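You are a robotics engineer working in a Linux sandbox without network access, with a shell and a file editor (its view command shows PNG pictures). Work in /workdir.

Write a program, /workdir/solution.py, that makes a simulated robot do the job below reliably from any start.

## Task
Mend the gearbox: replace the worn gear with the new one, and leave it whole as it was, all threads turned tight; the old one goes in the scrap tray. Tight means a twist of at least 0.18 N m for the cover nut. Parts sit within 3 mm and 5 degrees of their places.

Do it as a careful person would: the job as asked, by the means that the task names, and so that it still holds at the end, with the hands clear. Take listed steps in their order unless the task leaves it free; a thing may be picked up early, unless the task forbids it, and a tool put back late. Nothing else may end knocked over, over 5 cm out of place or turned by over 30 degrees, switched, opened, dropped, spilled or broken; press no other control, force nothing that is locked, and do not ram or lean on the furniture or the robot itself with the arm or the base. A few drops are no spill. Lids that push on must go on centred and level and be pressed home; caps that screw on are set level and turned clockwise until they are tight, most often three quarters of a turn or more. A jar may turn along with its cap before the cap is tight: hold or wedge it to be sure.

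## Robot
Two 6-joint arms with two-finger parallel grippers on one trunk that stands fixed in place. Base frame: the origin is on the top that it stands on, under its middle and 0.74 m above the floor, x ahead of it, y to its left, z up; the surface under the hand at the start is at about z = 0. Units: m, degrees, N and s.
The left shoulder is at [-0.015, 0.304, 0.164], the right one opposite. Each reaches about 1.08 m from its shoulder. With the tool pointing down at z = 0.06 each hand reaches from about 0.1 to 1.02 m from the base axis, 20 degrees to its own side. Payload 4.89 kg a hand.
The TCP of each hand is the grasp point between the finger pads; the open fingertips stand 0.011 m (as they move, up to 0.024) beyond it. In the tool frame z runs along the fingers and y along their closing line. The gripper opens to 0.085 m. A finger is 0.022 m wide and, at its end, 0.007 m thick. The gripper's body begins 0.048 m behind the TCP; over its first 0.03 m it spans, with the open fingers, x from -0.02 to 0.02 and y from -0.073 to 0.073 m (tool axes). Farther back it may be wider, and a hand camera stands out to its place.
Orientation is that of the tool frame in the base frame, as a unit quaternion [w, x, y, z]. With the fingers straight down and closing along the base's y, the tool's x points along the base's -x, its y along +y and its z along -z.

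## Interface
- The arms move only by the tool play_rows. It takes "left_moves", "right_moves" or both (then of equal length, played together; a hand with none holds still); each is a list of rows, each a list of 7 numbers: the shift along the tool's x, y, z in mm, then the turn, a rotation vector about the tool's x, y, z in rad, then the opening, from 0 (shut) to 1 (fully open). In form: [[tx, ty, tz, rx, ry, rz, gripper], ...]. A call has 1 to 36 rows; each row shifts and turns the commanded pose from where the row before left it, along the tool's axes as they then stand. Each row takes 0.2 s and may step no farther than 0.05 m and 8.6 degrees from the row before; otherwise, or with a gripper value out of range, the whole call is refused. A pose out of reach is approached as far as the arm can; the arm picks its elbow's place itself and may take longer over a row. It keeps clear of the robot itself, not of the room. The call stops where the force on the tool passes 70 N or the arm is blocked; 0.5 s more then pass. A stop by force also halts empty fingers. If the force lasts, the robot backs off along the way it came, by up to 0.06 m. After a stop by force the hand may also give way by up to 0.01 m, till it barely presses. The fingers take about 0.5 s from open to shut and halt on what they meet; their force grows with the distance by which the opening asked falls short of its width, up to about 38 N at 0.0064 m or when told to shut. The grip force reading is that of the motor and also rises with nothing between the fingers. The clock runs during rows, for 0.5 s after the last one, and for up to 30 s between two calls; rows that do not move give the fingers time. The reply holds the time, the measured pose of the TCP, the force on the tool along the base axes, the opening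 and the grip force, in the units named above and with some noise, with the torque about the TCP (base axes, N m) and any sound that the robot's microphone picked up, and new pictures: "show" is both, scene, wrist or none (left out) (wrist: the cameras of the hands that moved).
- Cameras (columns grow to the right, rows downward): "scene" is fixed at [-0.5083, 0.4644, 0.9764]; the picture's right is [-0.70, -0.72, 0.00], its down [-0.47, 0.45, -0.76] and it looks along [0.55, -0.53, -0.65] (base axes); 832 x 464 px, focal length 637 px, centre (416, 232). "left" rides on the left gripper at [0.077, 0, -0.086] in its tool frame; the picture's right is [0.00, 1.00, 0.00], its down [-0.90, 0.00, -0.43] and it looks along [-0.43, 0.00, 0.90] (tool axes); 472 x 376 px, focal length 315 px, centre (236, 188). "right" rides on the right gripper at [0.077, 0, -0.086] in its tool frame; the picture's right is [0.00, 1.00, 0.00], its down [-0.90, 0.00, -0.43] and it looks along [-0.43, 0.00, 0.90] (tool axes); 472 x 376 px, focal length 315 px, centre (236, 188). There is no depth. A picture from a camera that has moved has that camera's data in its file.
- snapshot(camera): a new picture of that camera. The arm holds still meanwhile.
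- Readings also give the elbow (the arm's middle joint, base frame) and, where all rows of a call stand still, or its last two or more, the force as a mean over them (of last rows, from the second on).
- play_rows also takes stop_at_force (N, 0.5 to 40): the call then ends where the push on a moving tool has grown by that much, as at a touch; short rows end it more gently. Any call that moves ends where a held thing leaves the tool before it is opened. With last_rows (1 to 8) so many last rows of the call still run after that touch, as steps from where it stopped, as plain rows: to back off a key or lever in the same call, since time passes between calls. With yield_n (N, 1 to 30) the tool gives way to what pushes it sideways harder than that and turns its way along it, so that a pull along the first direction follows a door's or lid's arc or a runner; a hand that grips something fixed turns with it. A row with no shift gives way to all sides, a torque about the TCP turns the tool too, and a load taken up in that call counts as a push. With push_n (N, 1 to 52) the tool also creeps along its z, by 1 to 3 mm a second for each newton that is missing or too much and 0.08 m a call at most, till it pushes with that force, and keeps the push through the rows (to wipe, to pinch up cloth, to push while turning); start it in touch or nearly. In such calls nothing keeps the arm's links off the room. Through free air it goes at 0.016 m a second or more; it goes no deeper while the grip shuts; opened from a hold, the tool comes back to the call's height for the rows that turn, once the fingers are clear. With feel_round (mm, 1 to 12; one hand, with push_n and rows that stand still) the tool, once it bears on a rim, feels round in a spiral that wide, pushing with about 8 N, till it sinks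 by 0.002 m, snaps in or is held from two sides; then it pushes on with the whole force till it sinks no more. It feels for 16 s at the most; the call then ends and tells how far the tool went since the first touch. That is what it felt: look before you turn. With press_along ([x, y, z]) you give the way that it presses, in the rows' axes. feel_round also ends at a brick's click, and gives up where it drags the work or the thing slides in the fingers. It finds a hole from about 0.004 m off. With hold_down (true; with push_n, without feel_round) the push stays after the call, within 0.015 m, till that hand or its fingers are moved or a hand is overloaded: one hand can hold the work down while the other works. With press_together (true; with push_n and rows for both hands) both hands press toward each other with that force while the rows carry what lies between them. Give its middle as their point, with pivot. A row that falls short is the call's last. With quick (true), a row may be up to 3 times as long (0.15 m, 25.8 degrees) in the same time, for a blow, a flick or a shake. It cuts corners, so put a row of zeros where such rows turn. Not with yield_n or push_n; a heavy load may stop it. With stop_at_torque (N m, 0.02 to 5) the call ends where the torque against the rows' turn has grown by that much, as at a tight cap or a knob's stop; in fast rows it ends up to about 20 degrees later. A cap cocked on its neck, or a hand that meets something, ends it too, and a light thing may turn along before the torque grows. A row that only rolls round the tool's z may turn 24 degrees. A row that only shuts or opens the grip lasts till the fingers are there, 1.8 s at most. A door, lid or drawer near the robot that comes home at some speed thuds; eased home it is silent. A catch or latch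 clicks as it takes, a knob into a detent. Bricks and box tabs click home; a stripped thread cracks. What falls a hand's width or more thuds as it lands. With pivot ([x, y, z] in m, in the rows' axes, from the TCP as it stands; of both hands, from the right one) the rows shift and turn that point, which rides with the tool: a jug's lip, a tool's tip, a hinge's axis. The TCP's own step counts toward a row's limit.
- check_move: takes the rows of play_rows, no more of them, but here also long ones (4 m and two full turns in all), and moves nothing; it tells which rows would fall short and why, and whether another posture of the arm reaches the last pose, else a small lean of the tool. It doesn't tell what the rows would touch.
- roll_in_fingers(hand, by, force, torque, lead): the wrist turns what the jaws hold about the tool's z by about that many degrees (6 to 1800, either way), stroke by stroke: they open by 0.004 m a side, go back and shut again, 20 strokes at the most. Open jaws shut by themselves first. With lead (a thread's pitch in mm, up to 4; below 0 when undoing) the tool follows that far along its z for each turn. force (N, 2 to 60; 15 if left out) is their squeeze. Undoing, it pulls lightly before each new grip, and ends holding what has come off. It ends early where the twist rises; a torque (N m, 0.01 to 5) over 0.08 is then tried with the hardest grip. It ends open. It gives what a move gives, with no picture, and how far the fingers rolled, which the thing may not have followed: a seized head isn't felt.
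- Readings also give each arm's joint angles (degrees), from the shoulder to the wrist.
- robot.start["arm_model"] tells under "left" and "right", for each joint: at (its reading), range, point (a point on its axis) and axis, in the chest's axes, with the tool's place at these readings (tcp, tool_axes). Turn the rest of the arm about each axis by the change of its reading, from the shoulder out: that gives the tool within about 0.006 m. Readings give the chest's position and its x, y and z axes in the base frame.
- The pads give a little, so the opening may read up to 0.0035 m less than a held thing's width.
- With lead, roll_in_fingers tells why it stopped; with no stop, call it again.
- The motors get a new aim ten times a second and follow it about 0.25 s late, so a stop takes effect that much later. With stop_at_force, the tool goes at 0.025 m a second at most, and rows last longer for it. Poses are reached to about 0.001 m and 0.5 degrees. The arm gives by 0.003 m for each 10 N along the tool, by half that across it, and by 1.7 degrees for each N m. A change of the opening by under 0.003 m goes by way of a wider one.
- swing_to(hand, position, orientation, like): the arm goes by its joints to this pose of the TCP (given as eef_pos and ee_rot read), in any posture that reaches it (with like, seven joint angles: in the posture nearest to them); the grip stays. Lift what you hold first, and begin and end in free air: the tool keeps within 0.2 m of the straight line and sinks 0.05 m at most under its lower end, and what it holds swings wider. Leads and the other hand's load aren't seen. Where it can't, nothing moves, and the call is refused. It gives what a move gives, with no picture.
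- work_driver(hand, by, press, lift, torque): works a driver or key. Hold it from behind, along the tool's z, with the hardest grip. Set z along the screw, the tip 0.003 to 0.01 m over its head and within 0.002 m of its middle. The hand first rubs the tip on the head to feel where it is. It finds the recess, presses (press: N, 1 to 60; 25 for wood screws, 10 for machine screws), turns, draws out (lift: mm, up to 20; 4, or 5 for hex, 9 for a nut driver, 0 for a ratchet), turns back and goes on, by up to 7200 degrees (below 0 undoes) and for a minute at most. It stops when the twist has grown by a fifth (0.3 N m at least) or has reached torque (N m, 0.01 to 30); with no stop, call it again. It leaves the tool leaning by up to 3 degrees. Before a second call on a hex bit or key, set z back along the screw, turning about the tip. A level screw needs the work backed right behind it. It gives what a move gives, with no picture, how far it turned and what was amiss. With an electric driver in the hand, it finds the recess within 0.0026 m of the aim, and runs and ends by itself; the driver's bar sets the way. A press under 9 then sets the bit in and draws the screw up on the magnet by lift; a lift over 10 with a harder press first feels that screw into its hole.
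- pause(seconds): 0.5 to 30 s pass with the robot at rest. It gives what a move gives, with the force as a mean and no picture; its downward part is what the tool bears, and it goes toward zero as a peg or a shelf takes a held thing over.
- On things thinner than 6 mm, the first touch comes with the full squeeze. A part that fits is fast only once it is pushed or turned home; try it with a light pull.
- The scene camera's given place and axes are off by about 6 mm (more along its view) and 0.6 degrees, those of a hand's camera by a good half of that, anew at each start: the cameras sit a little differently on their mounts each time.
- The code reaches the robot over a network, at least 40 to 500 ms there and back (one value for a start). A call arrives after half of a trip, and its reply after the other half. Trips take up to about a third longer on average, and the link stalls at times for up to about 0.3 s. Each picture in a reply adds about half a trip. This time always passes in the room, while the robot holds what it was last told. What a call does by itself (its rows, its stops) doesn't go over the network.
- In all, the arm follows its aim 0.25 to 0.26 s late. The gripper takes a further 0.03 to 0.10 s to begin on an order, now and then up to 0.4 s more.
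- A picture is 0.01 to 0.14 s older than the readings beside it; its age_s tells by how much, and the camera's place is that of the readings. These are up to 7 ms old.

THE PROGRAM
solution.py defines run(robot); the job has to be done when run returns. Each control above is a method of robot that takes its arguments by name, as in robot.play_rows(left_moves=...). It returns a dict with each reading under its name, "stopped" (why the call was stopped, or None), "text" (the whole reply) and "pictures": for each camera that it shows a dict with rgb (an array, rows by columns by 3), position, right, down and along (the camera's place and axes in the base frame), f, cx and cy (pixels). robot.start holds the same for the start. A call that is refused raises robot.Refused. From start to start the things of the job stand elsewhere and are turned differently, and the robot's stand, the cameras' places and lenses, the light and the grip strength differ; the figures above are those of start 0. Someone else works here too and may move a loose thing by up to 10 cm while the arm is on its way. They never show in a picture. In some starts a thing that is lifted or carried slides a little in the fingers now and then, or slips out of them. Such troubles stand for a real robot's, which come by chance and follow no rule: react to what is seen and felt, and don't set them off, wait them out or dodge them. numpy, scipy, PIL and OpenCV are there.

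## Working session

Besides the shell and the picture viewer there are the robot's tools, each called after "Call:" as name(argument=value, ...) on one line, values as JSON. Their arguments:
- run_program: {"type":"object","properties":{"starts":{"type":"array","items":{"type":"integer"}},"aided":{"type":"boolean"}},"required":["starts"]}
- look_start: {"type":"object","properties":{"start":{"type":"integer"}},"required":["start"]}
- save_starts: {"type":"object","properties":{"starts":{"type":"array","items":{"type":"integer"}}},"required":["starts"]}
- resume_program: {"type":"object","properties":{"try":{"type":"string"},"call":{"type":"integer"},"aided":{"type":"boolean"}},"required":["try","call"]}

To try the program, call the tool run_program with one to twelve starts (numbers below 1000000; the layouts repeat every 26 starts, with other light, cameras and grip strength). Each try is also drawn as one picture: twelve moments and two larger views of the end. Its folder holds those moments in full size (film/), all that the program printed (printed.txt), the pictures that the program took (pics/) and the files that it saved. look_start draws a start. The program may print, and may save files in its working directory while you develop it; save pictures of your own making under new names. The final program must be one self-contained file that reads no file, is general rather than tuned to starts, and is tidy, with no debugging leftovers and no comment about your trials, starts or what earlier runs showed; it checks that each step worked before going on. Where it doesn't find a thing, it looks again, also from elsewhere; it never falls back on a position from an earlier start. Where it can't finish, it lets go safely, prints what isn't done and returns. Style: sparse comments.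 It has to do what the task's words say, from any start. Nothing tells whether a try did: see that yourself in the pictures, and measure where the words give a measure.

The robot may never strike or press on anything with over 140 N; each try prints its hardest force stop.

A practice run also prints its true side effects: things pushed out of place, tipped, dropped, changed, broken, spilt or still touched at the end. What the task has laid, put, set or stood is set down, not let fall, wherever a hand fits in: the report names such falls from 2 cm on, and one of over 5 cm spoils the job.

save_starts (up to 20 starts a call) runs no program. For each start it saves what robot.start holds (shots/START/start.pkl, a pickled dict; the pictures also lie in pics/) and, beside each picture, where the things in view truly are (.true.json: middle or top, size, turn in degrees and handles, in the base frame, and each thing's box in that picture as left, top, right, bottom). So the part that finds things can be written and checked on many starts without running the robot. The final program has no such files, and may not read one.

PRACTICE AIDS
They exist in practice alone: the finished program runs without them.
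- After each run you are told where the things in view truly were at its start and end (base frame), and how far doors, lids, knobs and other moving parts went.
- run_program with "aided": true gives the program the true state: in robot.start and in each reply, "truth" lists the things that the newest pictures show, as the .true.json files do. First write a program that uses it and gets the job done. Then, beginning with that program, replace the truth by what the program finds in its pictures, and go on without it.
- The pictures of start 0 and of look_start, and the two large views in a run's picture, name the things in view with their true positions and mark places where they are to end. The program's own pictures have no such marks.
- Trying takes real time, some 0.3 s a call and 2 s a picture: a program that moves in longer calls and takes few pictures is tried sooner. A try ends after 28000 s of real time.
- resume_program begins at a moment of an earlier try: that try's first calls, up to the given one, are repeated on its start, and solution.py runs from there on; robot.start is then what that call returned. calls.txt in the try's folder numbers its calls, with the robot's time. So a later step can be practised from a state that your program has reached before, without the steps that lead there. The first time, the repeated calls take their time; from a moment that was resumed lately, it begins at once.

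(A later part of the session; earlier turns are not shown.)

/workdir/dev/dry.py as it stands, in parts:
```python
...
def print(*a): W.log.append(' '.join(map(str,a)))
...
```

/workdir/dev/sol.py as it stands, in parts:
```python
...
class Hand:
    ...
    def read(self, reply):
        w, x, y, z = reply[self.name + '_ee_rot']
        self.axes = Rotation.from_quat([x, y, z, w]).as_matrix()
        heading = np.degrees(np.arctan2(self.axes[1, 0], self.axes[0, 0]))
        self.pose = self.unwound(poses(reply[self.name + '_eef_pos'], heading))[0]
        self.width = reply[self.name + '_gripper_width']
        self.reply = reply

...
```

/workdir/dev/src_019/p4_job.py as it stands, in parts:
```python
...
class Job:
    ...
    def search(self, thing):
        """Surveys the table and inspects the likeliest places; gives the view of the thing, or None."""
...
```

```bash
cd /workdir; for f in $(grep -l 'passed its limit' runs/*/trace.txt); do echo $f; grep -B3 -m1 'passed its limit' $f | cut -c1-140; done
```

```text
runs/016_start27/trace.txt
   #237 422s l r2 stop_at=9 [134.1  83.1  78.1] az-34.8 t0.2 F [-3.7, 0.4, 1.0] T 0.01 w25.7 stopped in row 1 (left hand): the force on the 
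park cover nut
set_down cover nut 
   #239 427s l r7  [224.3  60.4  71.2] az-30.4 t0.5 F [-0.4, 1.8, -1.0] T -0.03 w23.9 stops so far: 1, the hardest at 70 N | stopped in row 
runs/017_start27/trace.txt
   #173 326s l r3 stop_at=6 [234.6 166.   39.7] az-44.5 t0.1 F [-1.0, 0.8, -0.5] T 0.02 w26.0 
   #174 328s l r8 push_n=3 [234.3 166.3  32. ] az-44.5 t0.1 F [-0.02, -0.08, 0.2] T -0.01 w26.0 
   #175 330s l r3 push_n=3 [235.2 166.5  31.7] az-44.4 t0.0 F [-0.62, 0.36, 3.25] T 0.02 w26.3 
   #176 331s l r2  [234.9 166.7  32.5] az-44.5 t0.0 F [-1.05, 0.8, 6.19] T 0.0 w10.9 stops so far: 1, the hardest at 70 N | stopped in row 1
runs/021_start58/trace.txt
   #196 368s l r14 push_n=4.0,yield_n=1 [166.6 -10.7  61.4] az-80.3 t0.2 F [0.33, -0.18, -0.21] T 0.01 w10.5 
   #197 371s l r13 push_n=4.0,yield_n=1 [166.4 -10.5  51.1] az-80.3 t0.2 F [0.03, 0.01, 1.67] T 0.04 w10.5 
   #198 373s l r5 push_n=4.0,yield_n=1 [166.4 -10.5  51.1] az-80.3 t0.2 F [-0.19, 0.37, 3.59] T 0.01 w10.5 
   #199 374s l r2  [166.2  -9.2  51. ] az-80.3 t0.2 F [-0.53, 1.39, 6.55] T 0.0 w26.3 stops so far: 1, the hardest at 70 N | stopped in row 
```

```bash
cd /workdir; cat > dev/t55.py <<'E'
import glob,re,sys,numpy as np
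R={}; REL={}
for f in sorted(sum([glob.glob(f'/workdir/runs/{p}*/trace.txt') for p in sys.argv[1:]],[])):
    L=open(f).read().split('\n')
    def P(l):
        m=re.search(r'\[ *(\S+) +(\S+) +(\S+?) *\] az.*F \[(\S+), (\S+), (\S+)\].* w([\d.]+)',l); return m and (float(m[3]),float(m[6]),float(m[7]))
    for i,l in enumerate(L):
        if l.startswith('lift') and ('gear' in l or 'idler' in l):
            a,b,c=P(L[i-3]),P(L[i-2]),P(L[i-1])
            if a and b and c: R.setdefault((l.strip(),'seat' if c[0]>45 else 'table'),[]).append((a[1],b[0]-a[0],c[0]-a[0],c[1]))
        p,q=P(l),P(L[i-1]) if i else None
        if p and q and 8<q[2]<17 and p[2]>24 and p[0]<70 and ' r2 ' in l: REL.setdefault('push_n' in L[i-1],[]).append((q[1],p[1],p[0]-q[0]))
np.set_printoptions(precision=1,suppress=True)
for k,v in R.items(): print(k,len(v),'[push, rise, rise after shut, F after]',*np.percentile(v,[0,10,50,90,100],0).T,sep='  ')
for k,v in REL.items(): print('release without ease' if k else 'release after ease',len(v),*np.percentile(v,[0,10,50,90,100],0).T,sep='  ')
E
python3 dev/t55.py 027 028 035 038 041
```

```text
('lift idler', 'seat')  33  [push, rise, rise after shut, F after]  [2.1 2.3 2.8 3.3 4. ]  [0.  0.  0.1 1.1 1.3]  [0.5 0.5 0.9 1.1 1.3]  [0.1 0.1 0.5 1.6 2.2]
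('lift worn gear', 'seat')  30  [push, rise, rise after shut, F after]  [2.  2.1 2.8 3.4 3.7]  [-0.1 -0.   0.   1.1  1.3]  [0.5 0.5 0.8 1.2 1.3]  [-0.   0.1  0.8  2.   2.6]
('lift new gear', 'table')  30  [push, rise, rise after shut, F after]  [1.8 1.9 2.7 3.3 3.7]  [-0.1  0.   0.   1.   1.2]  [0.4 0.6 0.8 1.1 1.3]  [-0.1  0.2  1.6  2.2  2.9]
('lift idler', 'table')  30  [push, rise, rise after shut, F after]  [1.9 2.3 2.7 3.2 4.2]  [0.  0.  0.1 1.  1.3]  [0.4 0.5 0.8 1.1 1.4]  [-0.3 -0.   1.1  2.   2.6]
('lift worn gear', 'table')  1  [push, rise, rise after shut, F after]  [3. 3. 3. 3. 3.]  [1. 1. 1. 1. 1.]  [1. 1. 1. 1. 1.]  [0.1 0.1 0.1 0.1 0.1]
release after ease  123  [-1.  -0.5  0.1  1.   1.8]  [-0.3 -0.2  0.   0.2  0.5]  [-1.  -0.1  0.   0.1  0.5]
```

```bash
cd /workdir && cmp solution.py dev/final_039.py && wc -l solution.py src/* && cat mk.sh && cat src/p3_hand*
```

```text
  1459 solution.py
   292 src/p1_vision.py
   220 src/p2_things.py
   345 src/p3_hand.py
   600 src/p4_job.py
  2916 total
#!/bin/bash
# mk.sh [extra dev files]: dev build; mk.sh final: clean build
cd /workdir
cat_src() { for f in src/p1_vision.py src/p2_things.py src/p3_hand.py; do cat $f | sed -e :a -e '/^\n*$/{$d;N;ba' -e '}'; echo; echo; done; cat src/p4_job.py; }
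if [ "$1" = final ]; then cat_src > solution.py; else { cat_src; cat dev/logger.py "$@"; } > solution.py; fi
cat_src > dev/sol.py
python3 -m py_compile solution.py && (python3 -m pyflakes dev/sol.py 2>/dev/null; wc -l solution.py)
# ---------------------------------------------------------------- arms

MAST = np.array([(-0.25 * z, 0, z) for z in np.arange(0, 1.1, 0.025)])
MAST_RADIUS, UPPER_ARM, FOREARM = 0.046, 0.425, 0.392


class Hand:
    """One arm: its readings, a model of its bulk, and its moves."""

    def __init__(self, robot, name):
        self.robot, self.name = robot, name
        self.base = np.add(robot.start['chest position'], robot.start['arm_model'][name]['point'][0])
        self.side = np.sign(self.base[1])
        self.camera = Camera()
        self.other = self.leaflet = None
        self.load = self.load_offset = self.load_width = None
        self.read(robot.start)
        self.opening, self.lean = self.width, 0.0
        self.way_to_rest = np.array([(0.27, 0, 0.42, 180), (0.2, 0, 0.62, 180), (0.1, 0.14, 0.69, 180),
                                     (-0.01, 0.16, 0.705, 180)]) * [1, self.side, 1, 1]
        self.rest, self.resting, self.ways_back = self.way_to_rest[-1], False, []
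        # A wall may be close by: the arm keeps within its shoulder's width, or that at which it began.
        centres, radii, _ = self.body(self.pose[None], self.width)
        self.span = max(abs(self.base[1]) + 0.088, (self.side * centres[0, :, 1] + radii).max())

    def read(self, reply):
        w, x, y, z = reply[self.name + '_ee_rot']
        self.axes = Rotation.from_quat([x, y, z, w]).as_matrix()
        heading = np.degrees(np.arctan2(self.axes[1, 0], self.axes[0, 0]))
        self.pose = self.unwound(poses(reply[self.name + '_eef_pos'], heading))[0]
        self.width = reply[self.name + '_gripper_width']
        self.reply = reply

    # The arm's bulk

    def pan(self, tools):
        x, y = (tools[:, :2] - self.base[:2]).T
        return np.degrees(np.arctan2(-self.side * y, x) - np.arcsin(np.minimum(0.134 / np.hypot(x, y), 1)))

    def unwound(self, tools):
        """The poses with their headings on the turn that the last joint can give."""
        middle = 180 - self.side * self.pan(tools)
        return np.column_stack([tools[:, :3], middle + wrap(tools[:, 3] - middle)])

    def attitude(self, headings):
        """The tool's x, y and z axes; a lean tips its top away from the camera's side."""
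        cos, sin, _ = unit(self.lean)
        return cos * unit(headings) + sin * UP[:3], unit(headings - 90), sin * unit(headings) - cos * UP[:3]

    def leaning(self, lean):
        """A stand-in for planning with another lean."""
        hand = copy.copy(self)
        hand.lean = lean
        return hand

    def tips_at(self, spots, width):
        """TCP poses that have the middle of the fingertips at these poses."""
        return self.unwound(poses(spots[:, :3] - finger_reach(width) * self.attitude(spots[:, 3])[2], spots[:, 3]))

    def body(self, tools, opening, load=None):
        """Spheres (centres, radii) that cover the arm at each pose, and whether its joints allow the pose."""
        up, (ahead, aside, down) = UP[:3], self.attitude(tools[:, 3])
        top = tools[:, :3] - 0.242 * down
        pan = self.pan(top)
        out, offset = unit(-self.side * pan), unit(-self.side * (pan + 90))
        link = self.side * np.cross(offset, down)
        wrist = top - 0.1 * link / np.linalg.norm(link, axis=1)[:, None]
        along, rise = ((wrist - self.base) * out).sum(1), wrist[:, 2] - self.base[2]
        span = np.hypot(along, rise)
        bend = np.arccos(np.clip((UPPER_ARM ** 2 + span ** 2 - FOREARM ** 2) / (2 * UPPER_ARM * span), -1, 1))
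        pitch = (np.arctan2(along, rise) - bend)[:, None]
        elbow = self.base + UPPER_ARM * (np.sin(pitch) * out + np.cos(pitch) * up)
        allowed = (span > 0.2) & (span < 0.805) & (along > 0.06) & (np.abs(tools[:, 3] - 180 + self.side * pan) < 168)

        base = np.broadcast_to(self.base, wrist.shape)
        shoulder, upper, fore = base + 0.138 * offset, elbow + 0.138 * offset, wrist - 0.127 * offset
        balls = [(base, 0.075), (base - 0.09 * up, 0.08), (shoulder, 0.075), (upper, 0.065),
                 (elbow + 0.027 * offset, 0.056), (fore, 0.06), (wrist, 0.047), ((fore + wrist) / 2, 0.045)]
        balls += [(shoulder + t * (upper - shoulder), 0.058) for t in np.linspace(0.15, 0.85, 6)]
        balls += [(elbow + t * (fore - elbow), 0.042) for t in np.linspace(0.15, 0.85, 6)]

        jaw, tip = opening / 2, 0.004 - finger_reach(opening)
        hand = [(0, 0, 0.07, 0.025), (0, 0, 0.115, 0.04), (0, 0, 0.165, 0.045), (0, 0, 0.245, 0.06),
                (-0.04, 0, 0.11, 0.022), (0.068, 0, 0.1, 0.026)]
        for s in (-1, 1):
            hand += [(-0.007, s * (jaw + 0.004), tip, 0.0045), (0.007, s * (jaw + 0.004), tip, 0.0045),
                     (0, s * (jaw + 0.007), tip + 0.018, 0.012), (0, s * (jaw + 0.016), 0.035, 0.017),
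                     (0, s * 0.048, 0.065, 0.024)]
        if load is not None:
            hand += [(x, y, z + 0.007, 0.007) for x, y, z in frame(load.bounds, 0, -0.006) + self.load_offset[:3]]
        balls += [(tools[:, :3] + x * ahead + y * aside - z * down, radius) for x, y, z, radius in hand]
        return np.stack([centre for centre, _ in balls], 1), np.array([radius for _, radius in balls]), allowed

    def clearance(self, tools, opening, load=None, things=()):
        """The least gap at each pose, with the other arm at rest; negative where the pose is ruled out."""
        centres, radii, allowed = self.body(tools, opening, load)
        centres, radii = centres[:, 2:], radii[2:]
        other, other_radii, _ = self.other.body(self.other.rest[None], FULL_OPENING)
        fixed, fixed_radii = np.vstack([other[0], MAST]), np.r_[other_radii + 0.015, [MAST_RADIUS] * len(MAST)]
        gaps = [self.span - self.side * centres[..., 1], *(thing.distance(centres) for thing in things),
                np.transpose([(cdist(ball, fixed) - fixed_radii).min(1) for ball in centres.swapaxes(0, 1)])]
        # The leaflet's place is rough, so a gap to it counts for less.
        leaflet = self.leaflet_gap(tools, opening, load)
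        return np.where(allowed, np.min([(np.min(gaps, 0) - radii).min(1), leaflet, leaflet / 4], 0), -1.0)

    def leaflet_gap(self, tools, opening, load=None):
        if self.leaflet.pose is None:
            return np.ones(len(tools))
        centres, radii, _ = self.body(tools, opening, load)
        return (self.leaflet.distance(centres) - radii - 0.01 * (radii > 0.02))[:, 2:].min(1)

    def room(self, tools, opening, load=None, things=()):
        """The least gap at each pose and on the way down to it."""
        return np.minimum(self.clearance(tools, opening, load, things), self.clearance(raised(tools), opening, load))

    def reaches(self, points):
        gaps = [self.clearance(self.unwound(poses(points, heading)), 0.04) for heading in (0, 90, 180, 270)]
        return np.max(gaps, 0) > 0.002

    def ranked(self, tools, opening, load=None, things=(), costs=0.0):
        tools = self.unwound(tools)
        return self.order(tools, self.room(tools, opening, load, things), costs)

    def order(self, tools, room, costs=0.0):
        """The free poses among these, the roomy ones that need little turning first."""
        costs = costs + np.abs(tools[:, 3] - self.pose[3]) / 180 + 2 * ramp(room, 0.015, 0.0)
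        return [tools[i] for i in np.argsort(costs, kind='stable') if room[i] > 0]

    def tightness(self, corners, opening):
        """By how much a way is narrower than its ends make it; infinite if it is blocked.

        The leaflet slides at a touch, so the way also has to lead away from it at once, and to it only at the last.
        """
        path = np.vstack([np.linspace(a, b, 2 + int(np.abs((b - a) / [0.012, 0.012, 0.012, 8]).max()))
                          for a, b in zip(corners, corners[1:])])
        room = self.clearance(path, opening, self.load)
        if room[np.argmax(room > 0):].min() <= 0 or room.min() < min(room[0], 0) - 0.003:
            return np.inf
        gap = self.leaflet_gap(path, opening, self.load)
        swept = np.cumsum(np.linalg.norm(np.diff(path, axis=0, prepend=path[:1]) * [1, 1, 0, 0.001], axis=1))
        wanted = np.minimum(gap[0] + swept / 3, gap[-1] + (swept[-1] - swept) / 3)
        return max(min(room[0], room[-1], 0.01) - room.min(), (np.minimum(wanted, 0.035) - gap).max())

    def ways(self, goal):
        """Corners of ways to the goal that pass over the low things, the plain ones first."""
        xs = (0.15, 0.22, 0.3)
        for height in (TRAVEL_HEIGHT, 0.14, 0.2, 0.27, 0.35):
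            first, last = raised(self.pose, height), raised(goal, height)
            middle = (first + last) / 2
            detours = [[]] + [[np.r_[x, y, middle[2:]]] for y in (middle[1], 0) for x in xs]
            detours += [[np.r_[x, first[1:]], np.r_[x, last[1:]]] for x in xs[:2]]
            detours += [[np.r_[x, -0.1 * self.side, end[2:]] for end in (first, last)] for x in xs]
            if self.load:
                # A load is turned over the table rather than over the gearbox.
                detours.insert(0, [np.r_[last[:3], first[3]] if goal[2] < 0.04 else np.r_[first[:3], last[3]]])
            for detour in detours:
                yield np.array([first, *detour, last, goal])

    def route(self, goal, opening):
        """Corners of a free way to the goal, or None."""
        best, least = None, np.inf
        for corners in self.ways(goal):
            tightness = self.tightness([self.pose, *corners], opening)
            if tightness < 0.002:
                return corners
            if tightness < least - 0.001:
                best, least = corners, tightness
        return best

    # Moves

    def row(self, shift=(0, 0, 0), turn=(0, 0, 0)):
        return [*map(float, np.multiply(shift, 1000)), *map(float, turn), min(self.opening / FULL_OPENING, 1.0)]

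    def rows(self, corners, step=0.045, turn=8.0):
        """Rows along straight lines through the corners, which also level the tool."""
        rows, pose, axes = [], self.pose, self.axes
        for corner in corners:
            count = int(np.ceil(max(np.linalg.norm(corner[:3] - pose[:3]) / step, abs(corner[3] - pose[3]) / turn)))
            for ahead in np.linspace(pose, corner, count + 1)[1:]:
                aim = np.column_stack(self.attitude(ahead[3]))
                swing = Rotation.from_matrix(axes.T @ aim).as_rotvec()
                swing *= min(1.0, np.radians(turn + 0.5) / max(np.linalg.norm(swing), 1e-9))
                rows.append(self.row(axes.T @ (ahead[:3] - pose[:3]), swing))
                pose, axes = ahead, axes @ Rotation.from_rotvec(swing).as_matrix()
        return rows or [self.row()]

    def play(self, rows, **options):
        """Plays the rows and tells why they were stopped, if they were."""
        for i in range(0, len(rows), 36):
            last = i + 36 >= len(rows)
            self.read(self.robot.play_rows(**{self.name + '_moves': rows[i:i + 36]},
                                           **{k: v for k, v in options.items() if last or k != 'show'}))
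            if self.load and self.lost():
                raise Trouble(f'the {self.load.name} slipped out of the fingers')
            if self.reply['stopped']:
                break
        return self.reply['stopped']

    def go(self, goals, opening=None, must=True, **options):
        """Goes to the first goal to which there is a free way, but no lower than the travel height; gives that goal."""
        if self.resting:
            self.play(self.rows(self.way_to_rest[-2::-1]))
            self.resting = False
        opening = self.opening if opening is None else opening
        for goal in goals[:8]:
            corners = self.route(goal, max(opening, self.width))
            if corners is None:
                continue
            if 'fall short' in self.robot.check_move(**{self.name + '_moves': self.rows(corners, 1.0, 60)})['text']:
                continue
            corners = raised(corners)
            step = 0.03 if self.load else 0.045
            rise = self.rows(corners[:1], step) if corners[0, 2] > self.pose[2] else []
            self.opening, halt = opening, [self.row()] if rise else []
            stop = self.play(rise + halt + self.rows(corners, step)[len(rise):] + [self.row()], **options)
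            if stop or np.linalg.norm(self.pose[:3] - corners[-1, :3]) > 0.015:
                raise Trouble(f'the {self.name} hand did not get there ({stop})')
            self.ways_back = self.ways_back + [corners[::-1]] if goal[2] < SURVEY_HEIGHT else []
            return goal
        if len(goals) and self.back_out():
            return self.go(goals, opening, must, **options)
        if must:
            raise Trouble(f'the {self.name} hand has no free way')
        return None

    def back_out(self):
        """Goes back along the last way down here; tells whether there was one, and it is still free."""
        if not self.ways_back:
            return False
        corners = [raised(self.pose), *self.ways_back.pop()]
        return self.tightness([self.pose, *corners], self.width) < np.inf and not self.play(self.rows(corners, 0.03))

    def retire(self):
        self.go(self.way_to_rest[:1], FULL_OPENING)
        stop = self.play(self.rows(self.way_to_rest[1:]))
        self.resting = True
        if stop:
            raise Trouble(f'the {self.name} arm did not get out of the way ({stop})')

    def swing(self, lean):
        """Changes the tool's lean about the fingertips."""
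        count = int(np.ceil(abs(lean - self.lean) / 8))
        rows = [self.row(turn=(0, np.radians(lean - self.lean) / count, 0))] * count
        self.lean = lean
        if stop := self.play(rows, pivot=[0, 0, float(finger_reach(self.width))]):
            raise Trouble(f'the {self.name} hand could not lean ({stop})')

    def tip(self, lean):
        """Changes the tool's lean, high over the table."""
        if lean != self.lean:
            self.go(self.way_to_rest[:1])
            self.swing(lean)

    def shift(self, goal, step=0.02, **options):
        return self.play(self.rows([np.array(goal, float)], step), **options)

    def lower(self, goal):
        if self.shift(goal, stop_at_force=6):
            raise Trouble(f'something is in the way of the {self.name} hand')

    def rise(self, height):
        """Goes straight up with a light pull at most; tells whether it got there."""
        return self.pose[2] > height - 0.003 or not self.shift(raised(self.pose, height), stop_at_force=9)

    def align(self, goal, tolerance=0.0005):
        for _ in range(4):
            if apart(self.pose, goal) < tolerance and abs(self.pose[2] - goal[2]) < 0.0015:
                break
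            self.shift(goal)

    def roll(self, angle, step=23.0, lead=0.0, **options):
        count = int(np.ceil(abs(angle) / step))
        if abs(angle) > 0.5:
            row = self.row((0, 0, -lead * angle / count / 360), (0, 0, -np.radians(angle / count)))
            return self.play([row] * count, **options)

    def stroke(self, opening):
        """The lowest and highest heading to which the tool can roll where it is."""
        ends = []
        for way in (-5, 5):
            tools = poses(self.pose[:3], self.pose[3] + way * np.arange(72))
            free = np.r_[True, self.clearance(tools[1:], opening) > 0]
            ends.append(tools[max(np.argmin(free) - 2, 0), 3])
        return ends

    def grip(self, opening):
        self.opening = opening
        self.play([self.row()] * 2)

    def settle(self, lowest, force=4.0, **options):
        """Creeps down till the tool bears on something; tells whether it does above the lowest height."""
        while self.pose[2] > lowest:
            before = self.pose[2]
            self.play([self.row()] * int(np.clip((before - lowest) / 0.0014, 3, 14)), push_n=force, **options)
            if before - self.pose[2] < 0.0005 or self.force()[2] > 0.6 * force:
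                return True
        return False

    def ease(self):
        """Takes the push off what the tool bears on."""
        if (push := self.force()[2]) > 1.5:
            self.play([self.row((0, 0, -0.0007 - 0.0003 * min(push, 15)))])

    def tug(self):
        """Pulls up lightly, and tells whether what the fingers hold is fast."""
        level = self.pose[2]
        for _ in range(4):
            self.play([self.row((0, 0, -0.0018))] + [self.row()] * 3)
            if self.force()[2] < -1.5 or self.pose[2] > level + 0.0013:
                break
        return self.force()[2] < -1.5

    def take(self, part):
        along = (part.pose[:3] - self.pose[:3]) @ unit(self.pose[3])
        turn = 180 * np.round((part.pose[3] - self.pose[3]) / 180)
        self.load, self.load_offset, self.load_width = part, np.array([along, 0, -part.hold, turn]), self.width

    def lost(self):
        return self.width < 0.5 * self.load_width

    def tool_for(self, pose):
        """The TCP's pose, at its present heading, that has the load at this place."""
        return np.r_[pose[:3] - spin(self.pose[3]) @ self.load_offset[:3], self.pose[3]]

    def open_for(self, part):
        return max(part.opening, self.width + 0.014)

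    def release(self):
        part, self.load = self.load, None
        part.pose = np.r_[placed(self.load_offset[:3], self.pose)[:2], 0, self.pose[3] + self.load_offset[3]]
        self.ease()
        self.grip(self.open_for(part))

    def force(self):
        return np.array(self.reply.get(self.name + '_mean force') or self.reply[self.name + '_force'])

    def twist(self):
        """The torque against a clockwise turn."""
        return self.reply[self.name + '_ft_torque'][2]

    def view(self):
        return View(self.camera, self.reply['pictures'][self.name], self.pose, self.width)
```

```bash
cd /workdir && sed -n 1,420p src/p4_job*
```

```text
# ---------------------------------------------------------------- the job

VIEWPOINTS = [(0.16, -0.06), (0.26, 0.0), (0.14, -0.18)]
MAP_STEP = 0.005
MAP_X, MAP_Y = np.arange(-0.2, 0.5, MAP_STEP), np.arange(-0.45, 0.45, MAP_STEP)


class Job:
    def __init__(self, robot):
        self.nut, self.cover = Nut(), Cover()
        self.leaflet, self.box, self.scrap = Leaflet(), Box(self.cover), Tray('scrap tray', 'red')
        self.idler = Gear('idler', 'blue', 0.014, (0, 0, 0.028), STUD_TOP, 0.016)
        self.worn, self.new = (Gear(name, colour, 0.018, (-0.026, 0, 0.019), SHAFT_TOP, 0.012)
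                               for name, colour in (('worn gear', 'brown'), ('new gear', 'white')))
        self.new.seated = False
        self.parts = [self.nut, self.cover, self.idler, self.worn, self.new]
        self.hands = [Hand(robot, 'left'), Hand(robot, 'right')]
        for hand, other in (self.hands, self.hands[::-1]):
            hand.other, hand.leaflet = other, self.leaflet
        self.Refused = robot.Refused
        self.bare = None
        self.doubtful = None
        self.undone = 0.0

    @property
    def hand(self):
        """The hand at work; the other one is at rest."""
        return self.hands[0]

    def lying(self, *but):
        """The things that are known to be on the table."""
        things = [self.box, self.scrap] + [part for part in self.parts if not part.seated]
        return [thing for thing in things if thing.pose is not None and thing not in (*but, self.hand.load)]

    def use(self, hand):
        if hand is not self.hand:
            self.hand.retire()
            self.hands.reverse()

    # Looking

    def survey(self, viewpoint):
        """Looks all round from above, and notes the leaflet and where the table is bare."""
        hand, views, (x, y) = self.hand, [], viewpoint
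        for tool in sorted(hand.unwound(poses([x, hand.side * y, SURVEY_HEIGHT], [0, 90, 180, 270])),
                           key=lambda tool: tool[3], reverse=bool(hand.pose[3] > 180)):
            if hand.go([tool], SHUT, must=False, show='wrist') is not None:
                views.append(hand.view())
        if not views:
            raise Trouble('the table cannot be surveyed')
        if hand.camera.wood is None:
            hand.camera.learn_wood(views)
        self.spot_leaflet(views)
        wood, seen = top_view(views, 'wood', MAP_X, MAP_Y, 0)
        self.bare = np.where(seen > 0, wood > 0.4, False if self.bare is None else self.bare)
        return views

    def spot_leaflet(self, views):
        """Notes the leaflet's place, unless that would be where the arm or the gearbox is."""
        hand, before = self.hand, self.leaflet.pose
        if self.leaflet.spot(views, 0.25 if before is None else 0.2, near=before is not None):
            taken = hand.body(hand.pose[None], hand.width)[0][0]
            if self.box.pose is not None:
                taken = np.vstack([taken, self.box.pose[:3]])
            if self.leaflet.distance(taken).min() < 0.03:
                self.leaflet.pose = before

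    def glance(self):
        """Looks where the leaflet stands now, unless it is far from the work."""
        if self.leaflet.pose is not None and self.leaflet.distance(self.box.pose[:3]) < 0.21:
            hand, (x, y) = self.hand, VIEWPOINTS[0]
            tools = poses([x, hand.side * y, SURVEY_HEIGHT], self.leaflet.pose[3] + np.array([180, 160, 200]))
            if hand.go(hand.unwound(tools), SHUT, must=False, show='wrist') is not None:
                self.spot_leaflet([hand.view()])

    def masked(self, view, wanted):
        """The view without the things that could be taken for the wanted one."""
        view = copy.copy(view)
        for thing in (self.leaflet, *self.lying(wanted), *(part for part in self.parts if part.seated)):
            if thing.pose is not None and (thing is self.leaflet or thing.kind == wanted.kind):
                if not (thing is self.cover and thing.seated):
                    view.hide(thing.corners(thing.pose, 0.002))
        return view

    def look(self, tools, costs, avoid=None):
        """A view from the best of these poses, leaving out those near a heading; None if none is free."""
        hand = self.hand
        costs = costs + 10 * ramp(hand.leaflet_gap(tools, FULL_OPENING), 0.035, 0.015)
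        if avoid is not None:
            costs = costs + 6 * ramp(np.abs(wrap(tools[:, 3] - avoid)), 150, 0)
        tools = hand.ranked(tools, FULL_OPENING, costs=costs)
        return None if hand.go(tools, FULL_OPENING, must=False, show='wrist') is None else hand.view()

    def inspect(self, thing):
        """Measures a thing from close by; gives the view that did it or None, and the views that did not."""
        own, other = (hand.ranked(thing.look_poses()[0], FULL_OPENING) for hand in self.hands)
        if other and not own:
            self.use(self.hand.other)
        failed = []
        for _ in range(4):
            before, view = thing.pose.copy(), self.look(*thing.look_poses(), failed[0].heading if failed else None)
            if view is None:
                break
            if not thing.measure(masked := self.masked(view, thing)):
                failed.append(masked)
                if len(failed) == 2:
                    break
            elif apart(before, thing.pose) < 0.012 and abs(wrap(thing.pose[3] - before[3])) < 10:
                return view, failed
        return None, failed

    def sightings(self, thing):
        """Leaves the thing where it was last seen, then puts it at the likeliest places of further surveys."""
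        last = thing.pose.copy()
        yield
        for viewpoint in VIEWPOINTS:
            views = [self.masked(view, thing) for view in self.survey(viewpoint)]
            for _ in range(3):
                if not thing.spot(views):
                    break
                for view in views:
                    view.hide(thing.corners(thing.pose))
                yield
            self.use(self.hand.other)
        thing.pose = last

    def locate(self, thing):
        """Measures a thing, searching for it if need be and laying a tipped part level; gives the view of it."""
        last = thing.pose.copy()
        for _ in self.sightings(thing):
            view, failed = self.inspect(thing)
            if view is None and failed and thing in self.parts and apart(thing.pose, last) < 0.15:
                if thing.spot(failed, 0.04, near=True):
                    self.rescue(thing)
                    view, _ = self.inspect(thing)
            if view is not None:
                for part in self.parts:
                    if part.seated:
                        part.pose = part.seat_pose(self.box)
                return view
        raise Trouble(f'the {thing.name} is not to be found')

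    def calibrate(self):
        """Finds how the camera sits on its mount from views of the cover's outline.

        That takes views from both sides, unless the other hand has measured the gearbox.
        """
        box, camera, views = self.box, self.hand.camera, []
        first = 1 if wrap(self.hand.pose[3] - box.pose[3]) > 0 else -1
        for side, rise in ((first, 0), (first, 0.08), (-first, 0.08), (-first, 0)):
            if view := self.look(*box.poses_across(side * rise / 2, COVER[3], 0.14 + rise, [side])):
                views.append(view)
        both = len(views) > 2
        if box.spot(views, 0.03, near=True) if both else len(views) == 2 and self.hand.other.camera.calibrated:
            pose, fit = fit_outline(views, box.outline, box.pose, (0, 1, 3) if both else (), calibrate=True)
            if fit > 0.7:
                box.pose, box.score, camera.calibrated = pose, 1.0, True
                return
        camera.error, box.score = np.zeros(6), 0.0

    # Handling

    def grasps(self, hand, part, pose, seated):
        """TCP poses that hold the part at this pose, and which of them are free for the hand."""
        tools = hand.unwound(poses(pose[:3] + [0, 0, part.hold], part.headings(pose, seated)))
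        things = self.lying(part, self.scrap, *([self.box] if seated else []))
        return tools, hand.room(tools, part.opening, None, things)

    def destinations(self, hand, part, place):
        if place is self.box:
            return self.grasps(hand, part, part.seat_pose(self.box), True)
        spots = placed(grid([0, -0.03, 0.03], [0, -0.03, 0.03], TRAY_FLOOR), self.scrap.pose)
        for spot in spots:
            tools, room = self.grasps(hand, part, np.r_[spot, 0], False)
            if room.max() > 0.004:
                break
        return tools, room

    def choose(self, hand, part, tools, room, at_seat):
        """The free poses, best first; in the gearbox the fingers keep clear of the next gear's shaft."""
        askew = np.abs(wrap(tools[:, 3] - self.box.pose[3], 180)) / 30
        return hand.order(tools, room, askew if at_seat and part.kind == 'gear' else 0.0)

    def options(self, hand, part, place):
        """The hand's grasps of the part, and how much room each leaves here and at the place."""
        tools, room = self.grasps(hand, part, part.pose, part.seated)
        if place is not None:
            there = self.destinations(hand, part, place)[1]
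            room = np.minimum(room, there if part is self.cover else there.max())
        return tools, room

    def approach(self, part, place):
        """Brings the better placed hand over the measured part; tells whether it can also reach the place."""
        self.glance()
        for tries in range(4):
            for goal in (place, None):
                own, other = (min(self.options(hand, part, goal)[1].max(), 0.012) for hand in self.hands)
                if max(own, other) > 0:
                    break
            if other > 0 and (own <= 0 or other > own + 0.004):
                self.use(self.hand.other)
            self.locate(self.box if part.seated else part)
            tools = self.choose(self.hand, part, *self.options(self.hand, part, goal), part.seated)
            if self.hand.go(tools, part.opening, must=False) is not None:
                return goal is place
            if tries == 1 and not part.seated:
                self.rescue(part)
        raise Trouble(f'the {part.name} is out of reach')

    def grasp(self, part):
        hand, self.doubtful = self.hand, part
        goal = np.r_[part.pose[:3] + [0, 0, part.hold], hand.pose[3]]
        if part.kind == 'gear':
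            hand.lower(goal + 0.008 * UP)
            hand.align(goal + 0.008 * UP)
            hand.settle(goal[2] - 0.004, 3)
            hand.play([hand.row((0, 0, -0.0018))])
        else:
            hand.lower(goal + 0.003 * UP)
            hand.align(goal)
        hand.grip(SHUT)
        if abs(hand.width - part.width + 0.001) > 0.004:
            raise Trouble(f'the fingers missed the {part.name}')
        self.doubtful = None

    def pinch(self, part):
        """Shuts the fingers round the part's rim and lifts it."""
        hand = self.hand
        hand.grip(SHUT)
        if not 0.006 < hand.width < part.rim + 0.006:
            raise Trouble(f'the fingers missed the {part.name}')
        hand.take(part)
        if not hand.rise(max(TRAVEL_HEIGHT, 2 * part.bounds[1] + 0.01)):
            raise Trouble(f'the {part.name} is caught')

    def rim_grasps(self, hand, part, opening):
        """Free TCP poses with the fingertips round the part's rim, those farthest from other things first."""
        slides = np.outer([-1, 1], [0, 0.003, 0.03, 0.055] if part is self.cover else [0, 0.003])
        headings, slide = map(np.ravel, np.meshgrid(part.headings(part.pose, False), np.unique(slides)))
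        # Leaning fingertips grip with their lower corners.
        ahead, height = 0.007 * np.sign(hand.lean), 0.011 * np.sin(np.radians(hand.lean))
        tips = part.pose[:3] + (slide + ahead)[:, None] * unit(headings) + [0, 0, height]
        tools = hand.tips_at(poses(tips, headings), opening)
        gaps = hand.clearance(tools, opening, None, self.lying(part))
        costs = np.abs(slide) / 0.003 - np.minimum(gaps, 0.008) / 0.001
        return hand.order(tools, hand.room(tools, opening) - 0.004, costs)

    def rescue(self, part, purpose=None):
        """Takes an awkwardly lying part by its rim, leaning the tool if need be, and sets it down in a better place."""
        opening = part.rim + 0.02
        for lean, hand in product((0, 18, 35), self.hands):
            if tools := self.rim_grasps(hand.leaning(lean), part, opening):
                self.use(hand)
                hand.tip(lean)
                if (goal := hand.go(tools, opening, must=False)) is not None:
                    break
                hand.tip(0)
        else:
            raise Trouble(f'the {part.name} is out of reach')
        hand.shift(goal, stop_at_force=4)
        hand.shift(hand.pose + (finger_reach(part.rim) - finger_reach(opening) + 0.0005) * UP)
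        self.pinch(part)
        self.park(part, purpose)
        hand.tip(0)

    def upright(self, part):
        """Feels whether the top of the part under the hand is as high as it should be."""
        hand = self.hand
        opening, top = (part.opening, part.DISC) if part.kind == 'gear' else (0.02, part.height)
        goal = np.r_[part.pose[:2], top + finger_reach(opening), hand.pose[3]]
        hand.grip(opening)
        hand.shift(goal + 0.013 * UP, stop_at_force=4)
        hand.settle(goal[2] - 0.004, 3)
        return abs(hand.pose[2] - goal[2]) < 0.0025

    def turning_stations(self, part, spots):
        """Where the fingertips take the part at these poses, stand it on its edge, and lay it down again."""
        back = 0.045 if part is self.cover else -0.005
        step = poses(back * unit(spots[:, 3]), 0)
        return spots - step + 0.009 * UP, spots + (part.bounds[1] + back) * UP, spots + step + 0.01 * UP

    def turning_room(self, hand, part, spots):
        first, middle, last = self.turning_stations(part, spots)
        room = np.ones(len(spots))
        for lean, tips in ((46, first), (-45, last), (0, middle)):
            model, free = hand.leaning(lean), room > 0
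            gaps = model.room(model.tips_at(tips[free], part.rim), part.rim + 0.014, None, self.lying(part))
            room[free] = np.minimum(room[free], gaps)
        return room

    def turn_over(self, part):
        """Turns the part the other way up in two quarter turns."""
        spots = poses(part.pose[:3], part.headings(part.pose, False))
        self.use(hand := max(self.hands, key=lambda hand: self.turning_room(hand, part, spots).max()))
        spot = hand.go(hand.order(hand.unwound(spots), self.turning_room(hand, part, spots)), part.rim + 0.014)
        first, middle, last = self.turning_stations(part, spot[None])
        for start, end, lean in ((first, middle, -43), (middle, last, -45)):
            hand.swing(46)
            hand.lower(hand.tips_at(start, part.rim)[0])
            self.pinch(part)
            hand.swing(lean)
            hand.shift(hand.tips_at(end, part.rim)[0], stop_at_force=4)
            hand.release()
        part.pose = np.r_[spot[:3], part.pose[3] + 180]
        hand.rise(TRAVEL_HEIGHT)
        hand.swing(0)

    def set_right(self, part):
        for tries in range(5):
            self.approach(part, None)
            if self.upright(part):
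                part.fallen = False
                return
            if tries % 2:
                self.turn_over(part)
            else:
                self.rescue(part, 'turning')
        raise Trouble(f'the {part.name} lies upside down')

    def lift(self, part):
        hand = self.hand
        hand.take(part)
        if not hand.rise(hand.pose[2] + (part.rest - part.seat[2] + 0.005 if part.seated else 0.01)):
            hand.release()
            raise Trouble(f'the {part.name} does not come off')
        part.seated = False

    def regrip(self, pose):
        hand = self.hand
        hand.grip(self.nut.opening)
        hand.roll(pose[3] - hand.pose[3])
        hand.align(pose)
        hand.grip(SHUT)
        if abs(hand.width - self.nut.width) > 0.004:
            raise Trouble('the fingers missed the cover nut')

    def unscrew(self):
        hand = self.hand
        low, high = hand.stroke(self.nut.opening)
        start = self.nut.pose[:3] + [0, 0, self.nut.hold]
        while self.undone < 15 * 360:
            self.regrip(np.r_[start, low] + THREAD_PITCH * min(self.undone / 360, 7) * UP)
            hand.roll(high - low, lead=THREAD_PITCH)
            self.undone += high - low
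            if not hand.tug():
                return
        raise Trouble('the cover nut does not come undone')

    def awkwardness(self, points, hands):
        """The share of each point's surroundings that is off the table or out of these hands' reach."""
        xs, ys = MAP_X[::4], MAP_Y[::4]
        table = grey_closing(self.bare[::4, ::4], 9)
        reached = np.any([hand.reaches(grid(xs, ys, 0.03)) for hand in hands], 0).reshape(table.shape)
        share = 1 - uniform_filter(1.0 * table * reached, 7)
        return map_coordinates(share, (points[:, :2] - [xs[0], ys[0]]).T / (4 * MAP_STEP), order=1, mode='nearest')

    def parking(self, part, purpose):
        """TCP poses that set the held part on bare table: near the gearbox, off the mast, in both hands' reach."""
        hand = self.hand
        cells = grid(MAP_X, MAP_Y, 0)
        things = [thing for thing in (self.leaflet, *self.lying()) if thing.pose is not None]
        free = self.bare & (np.min([thing.distance(cells) for thing in things], 0) > 0.002).reshape(self.bare.shape)
        room = distance_transform_edt(np.pad(free, 1))[1:-1, 1:-1] * MAP_STEP
        cells = cells[room.ravel() > 0.035][::3] + [0, 0, part.hold]
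        cells = cells[hand.reaches(cells)]
        tools = np.vstack([poses(cells, heading) for heading in range(0, 360, 30)])
        rim = frame(part.bounds, 0, 0) if part is self.cover else circle(part.bounds[1])[0]
        points = tools[:, None, :3] + rim[:, :1] * unit(tools[:, 3:]) + rim[:, 1:2] * unit(tools[:, 3:] + 90)
        cell = np.moveaxis(points[..., :2] - [MAP_X[0], MAP_Y[0]], -1, 0) / MAP_STEP
        margin = map_coordinates(room, cell, order=1).min(1)
        tools, margin = tools[margin > 0.01], margin[margin > 0.01]
        costs = np.hypot(*(tools[:, :2] - self.box.pose[:2]).T) / 0.1 + 2 * ramp(margin, 0.035, 0.01)
        costs += 8 * self.awkwardness(tools, [hand.other] if purpose == 'handing over' else self.hands)
        costs += 8 * ramp(np.hypot(*tools[:, :2].T), 0.2, 0.09)
        if purpose == 'turning':
            rooms = [self.turning_room(either, part, tools - part.hold * UP) for either in self.hands]
            costs += 40 * ramp(np.max(rooms, 0), 0.01, 0)
        best = np.argsort(costs)[:2000]
        tools, costs = tools[best], costs[best]
        rooms = [hand.other.room(hand.other.unwound(tools + [0, 0, 0, turn]), part.opening) for turn in (0, 180)]
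        costs += (10 if purpose == 'handing over' else 1) * (np.max(rooms, 0) < 0.005)
        tools[:, :3] -= hand.load_offset[0] * unit(tools[:, 3])
        return hand.ranked(tools, hand.open_for(part), part, self.lying(), costs)

    def set_down(self, part, tools):
        """Lowers the held part at the first of the poses that can be reached, and lets go once it stands."""
        hand = self.hand
        goal = hand.go(tools)
        if hand.shift(goal + 0.012 * UP, stop_at_force=6) or not hand.settle(goal[2] - 0.014):
            self.bare &= np.hypot(*np.meshgrid(MAP_X - hand.pose[0], MAP_Y - hand.pose[1], indexing='ij')) > 0.03
            raise Trouble(f'the {part.name} does not stand there')
        hand.release()

    def park(self, part, purpose=None):
        self.set_down(part, self.parking(part, purpose))

    def insert(self, part):
        """Lowers the held part over the stud or shaft, feeling for the hole if it does not slide on."""
        hand = self.hand
        tools, room = self.destinations(hand, part, self.box)
        if part is self.cover:
            room[np.abs(wrap(tools[:, 3] + hand.load_offset[3] - self.box.pose[3])) > 90] = -1
        if part is self.nut:
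            room[tools[:, 3] < np.percentile(tools[room > 0, 3], 80)] = -1
        hand.go(self.choose(hand, part, tools, room, True))
        above = hand.tool_for(part.seat_pose(self.box)) + (part.rest - part.seat[2] + 0.007) * UP
        hand.lower(above)
        hand.align(above)
        home, slack = (THREAD_START, 0.0025) if part is self.nut else (part.seat[2], 0.006)
        for feeling in (True, True, False):
            if not hand.settle(home + part.hold - 0.008, yield_n=1):
                break
            if hand.pose[2] < home + part.hold + slack:
                return
            if feeling:
                hand.play([hand.row()] * 2, push_n=6, feel_round=4)
        raise Trouble(f'the {part.name} does not go on')

    def start_thread(self):
        hand = self.hand
```

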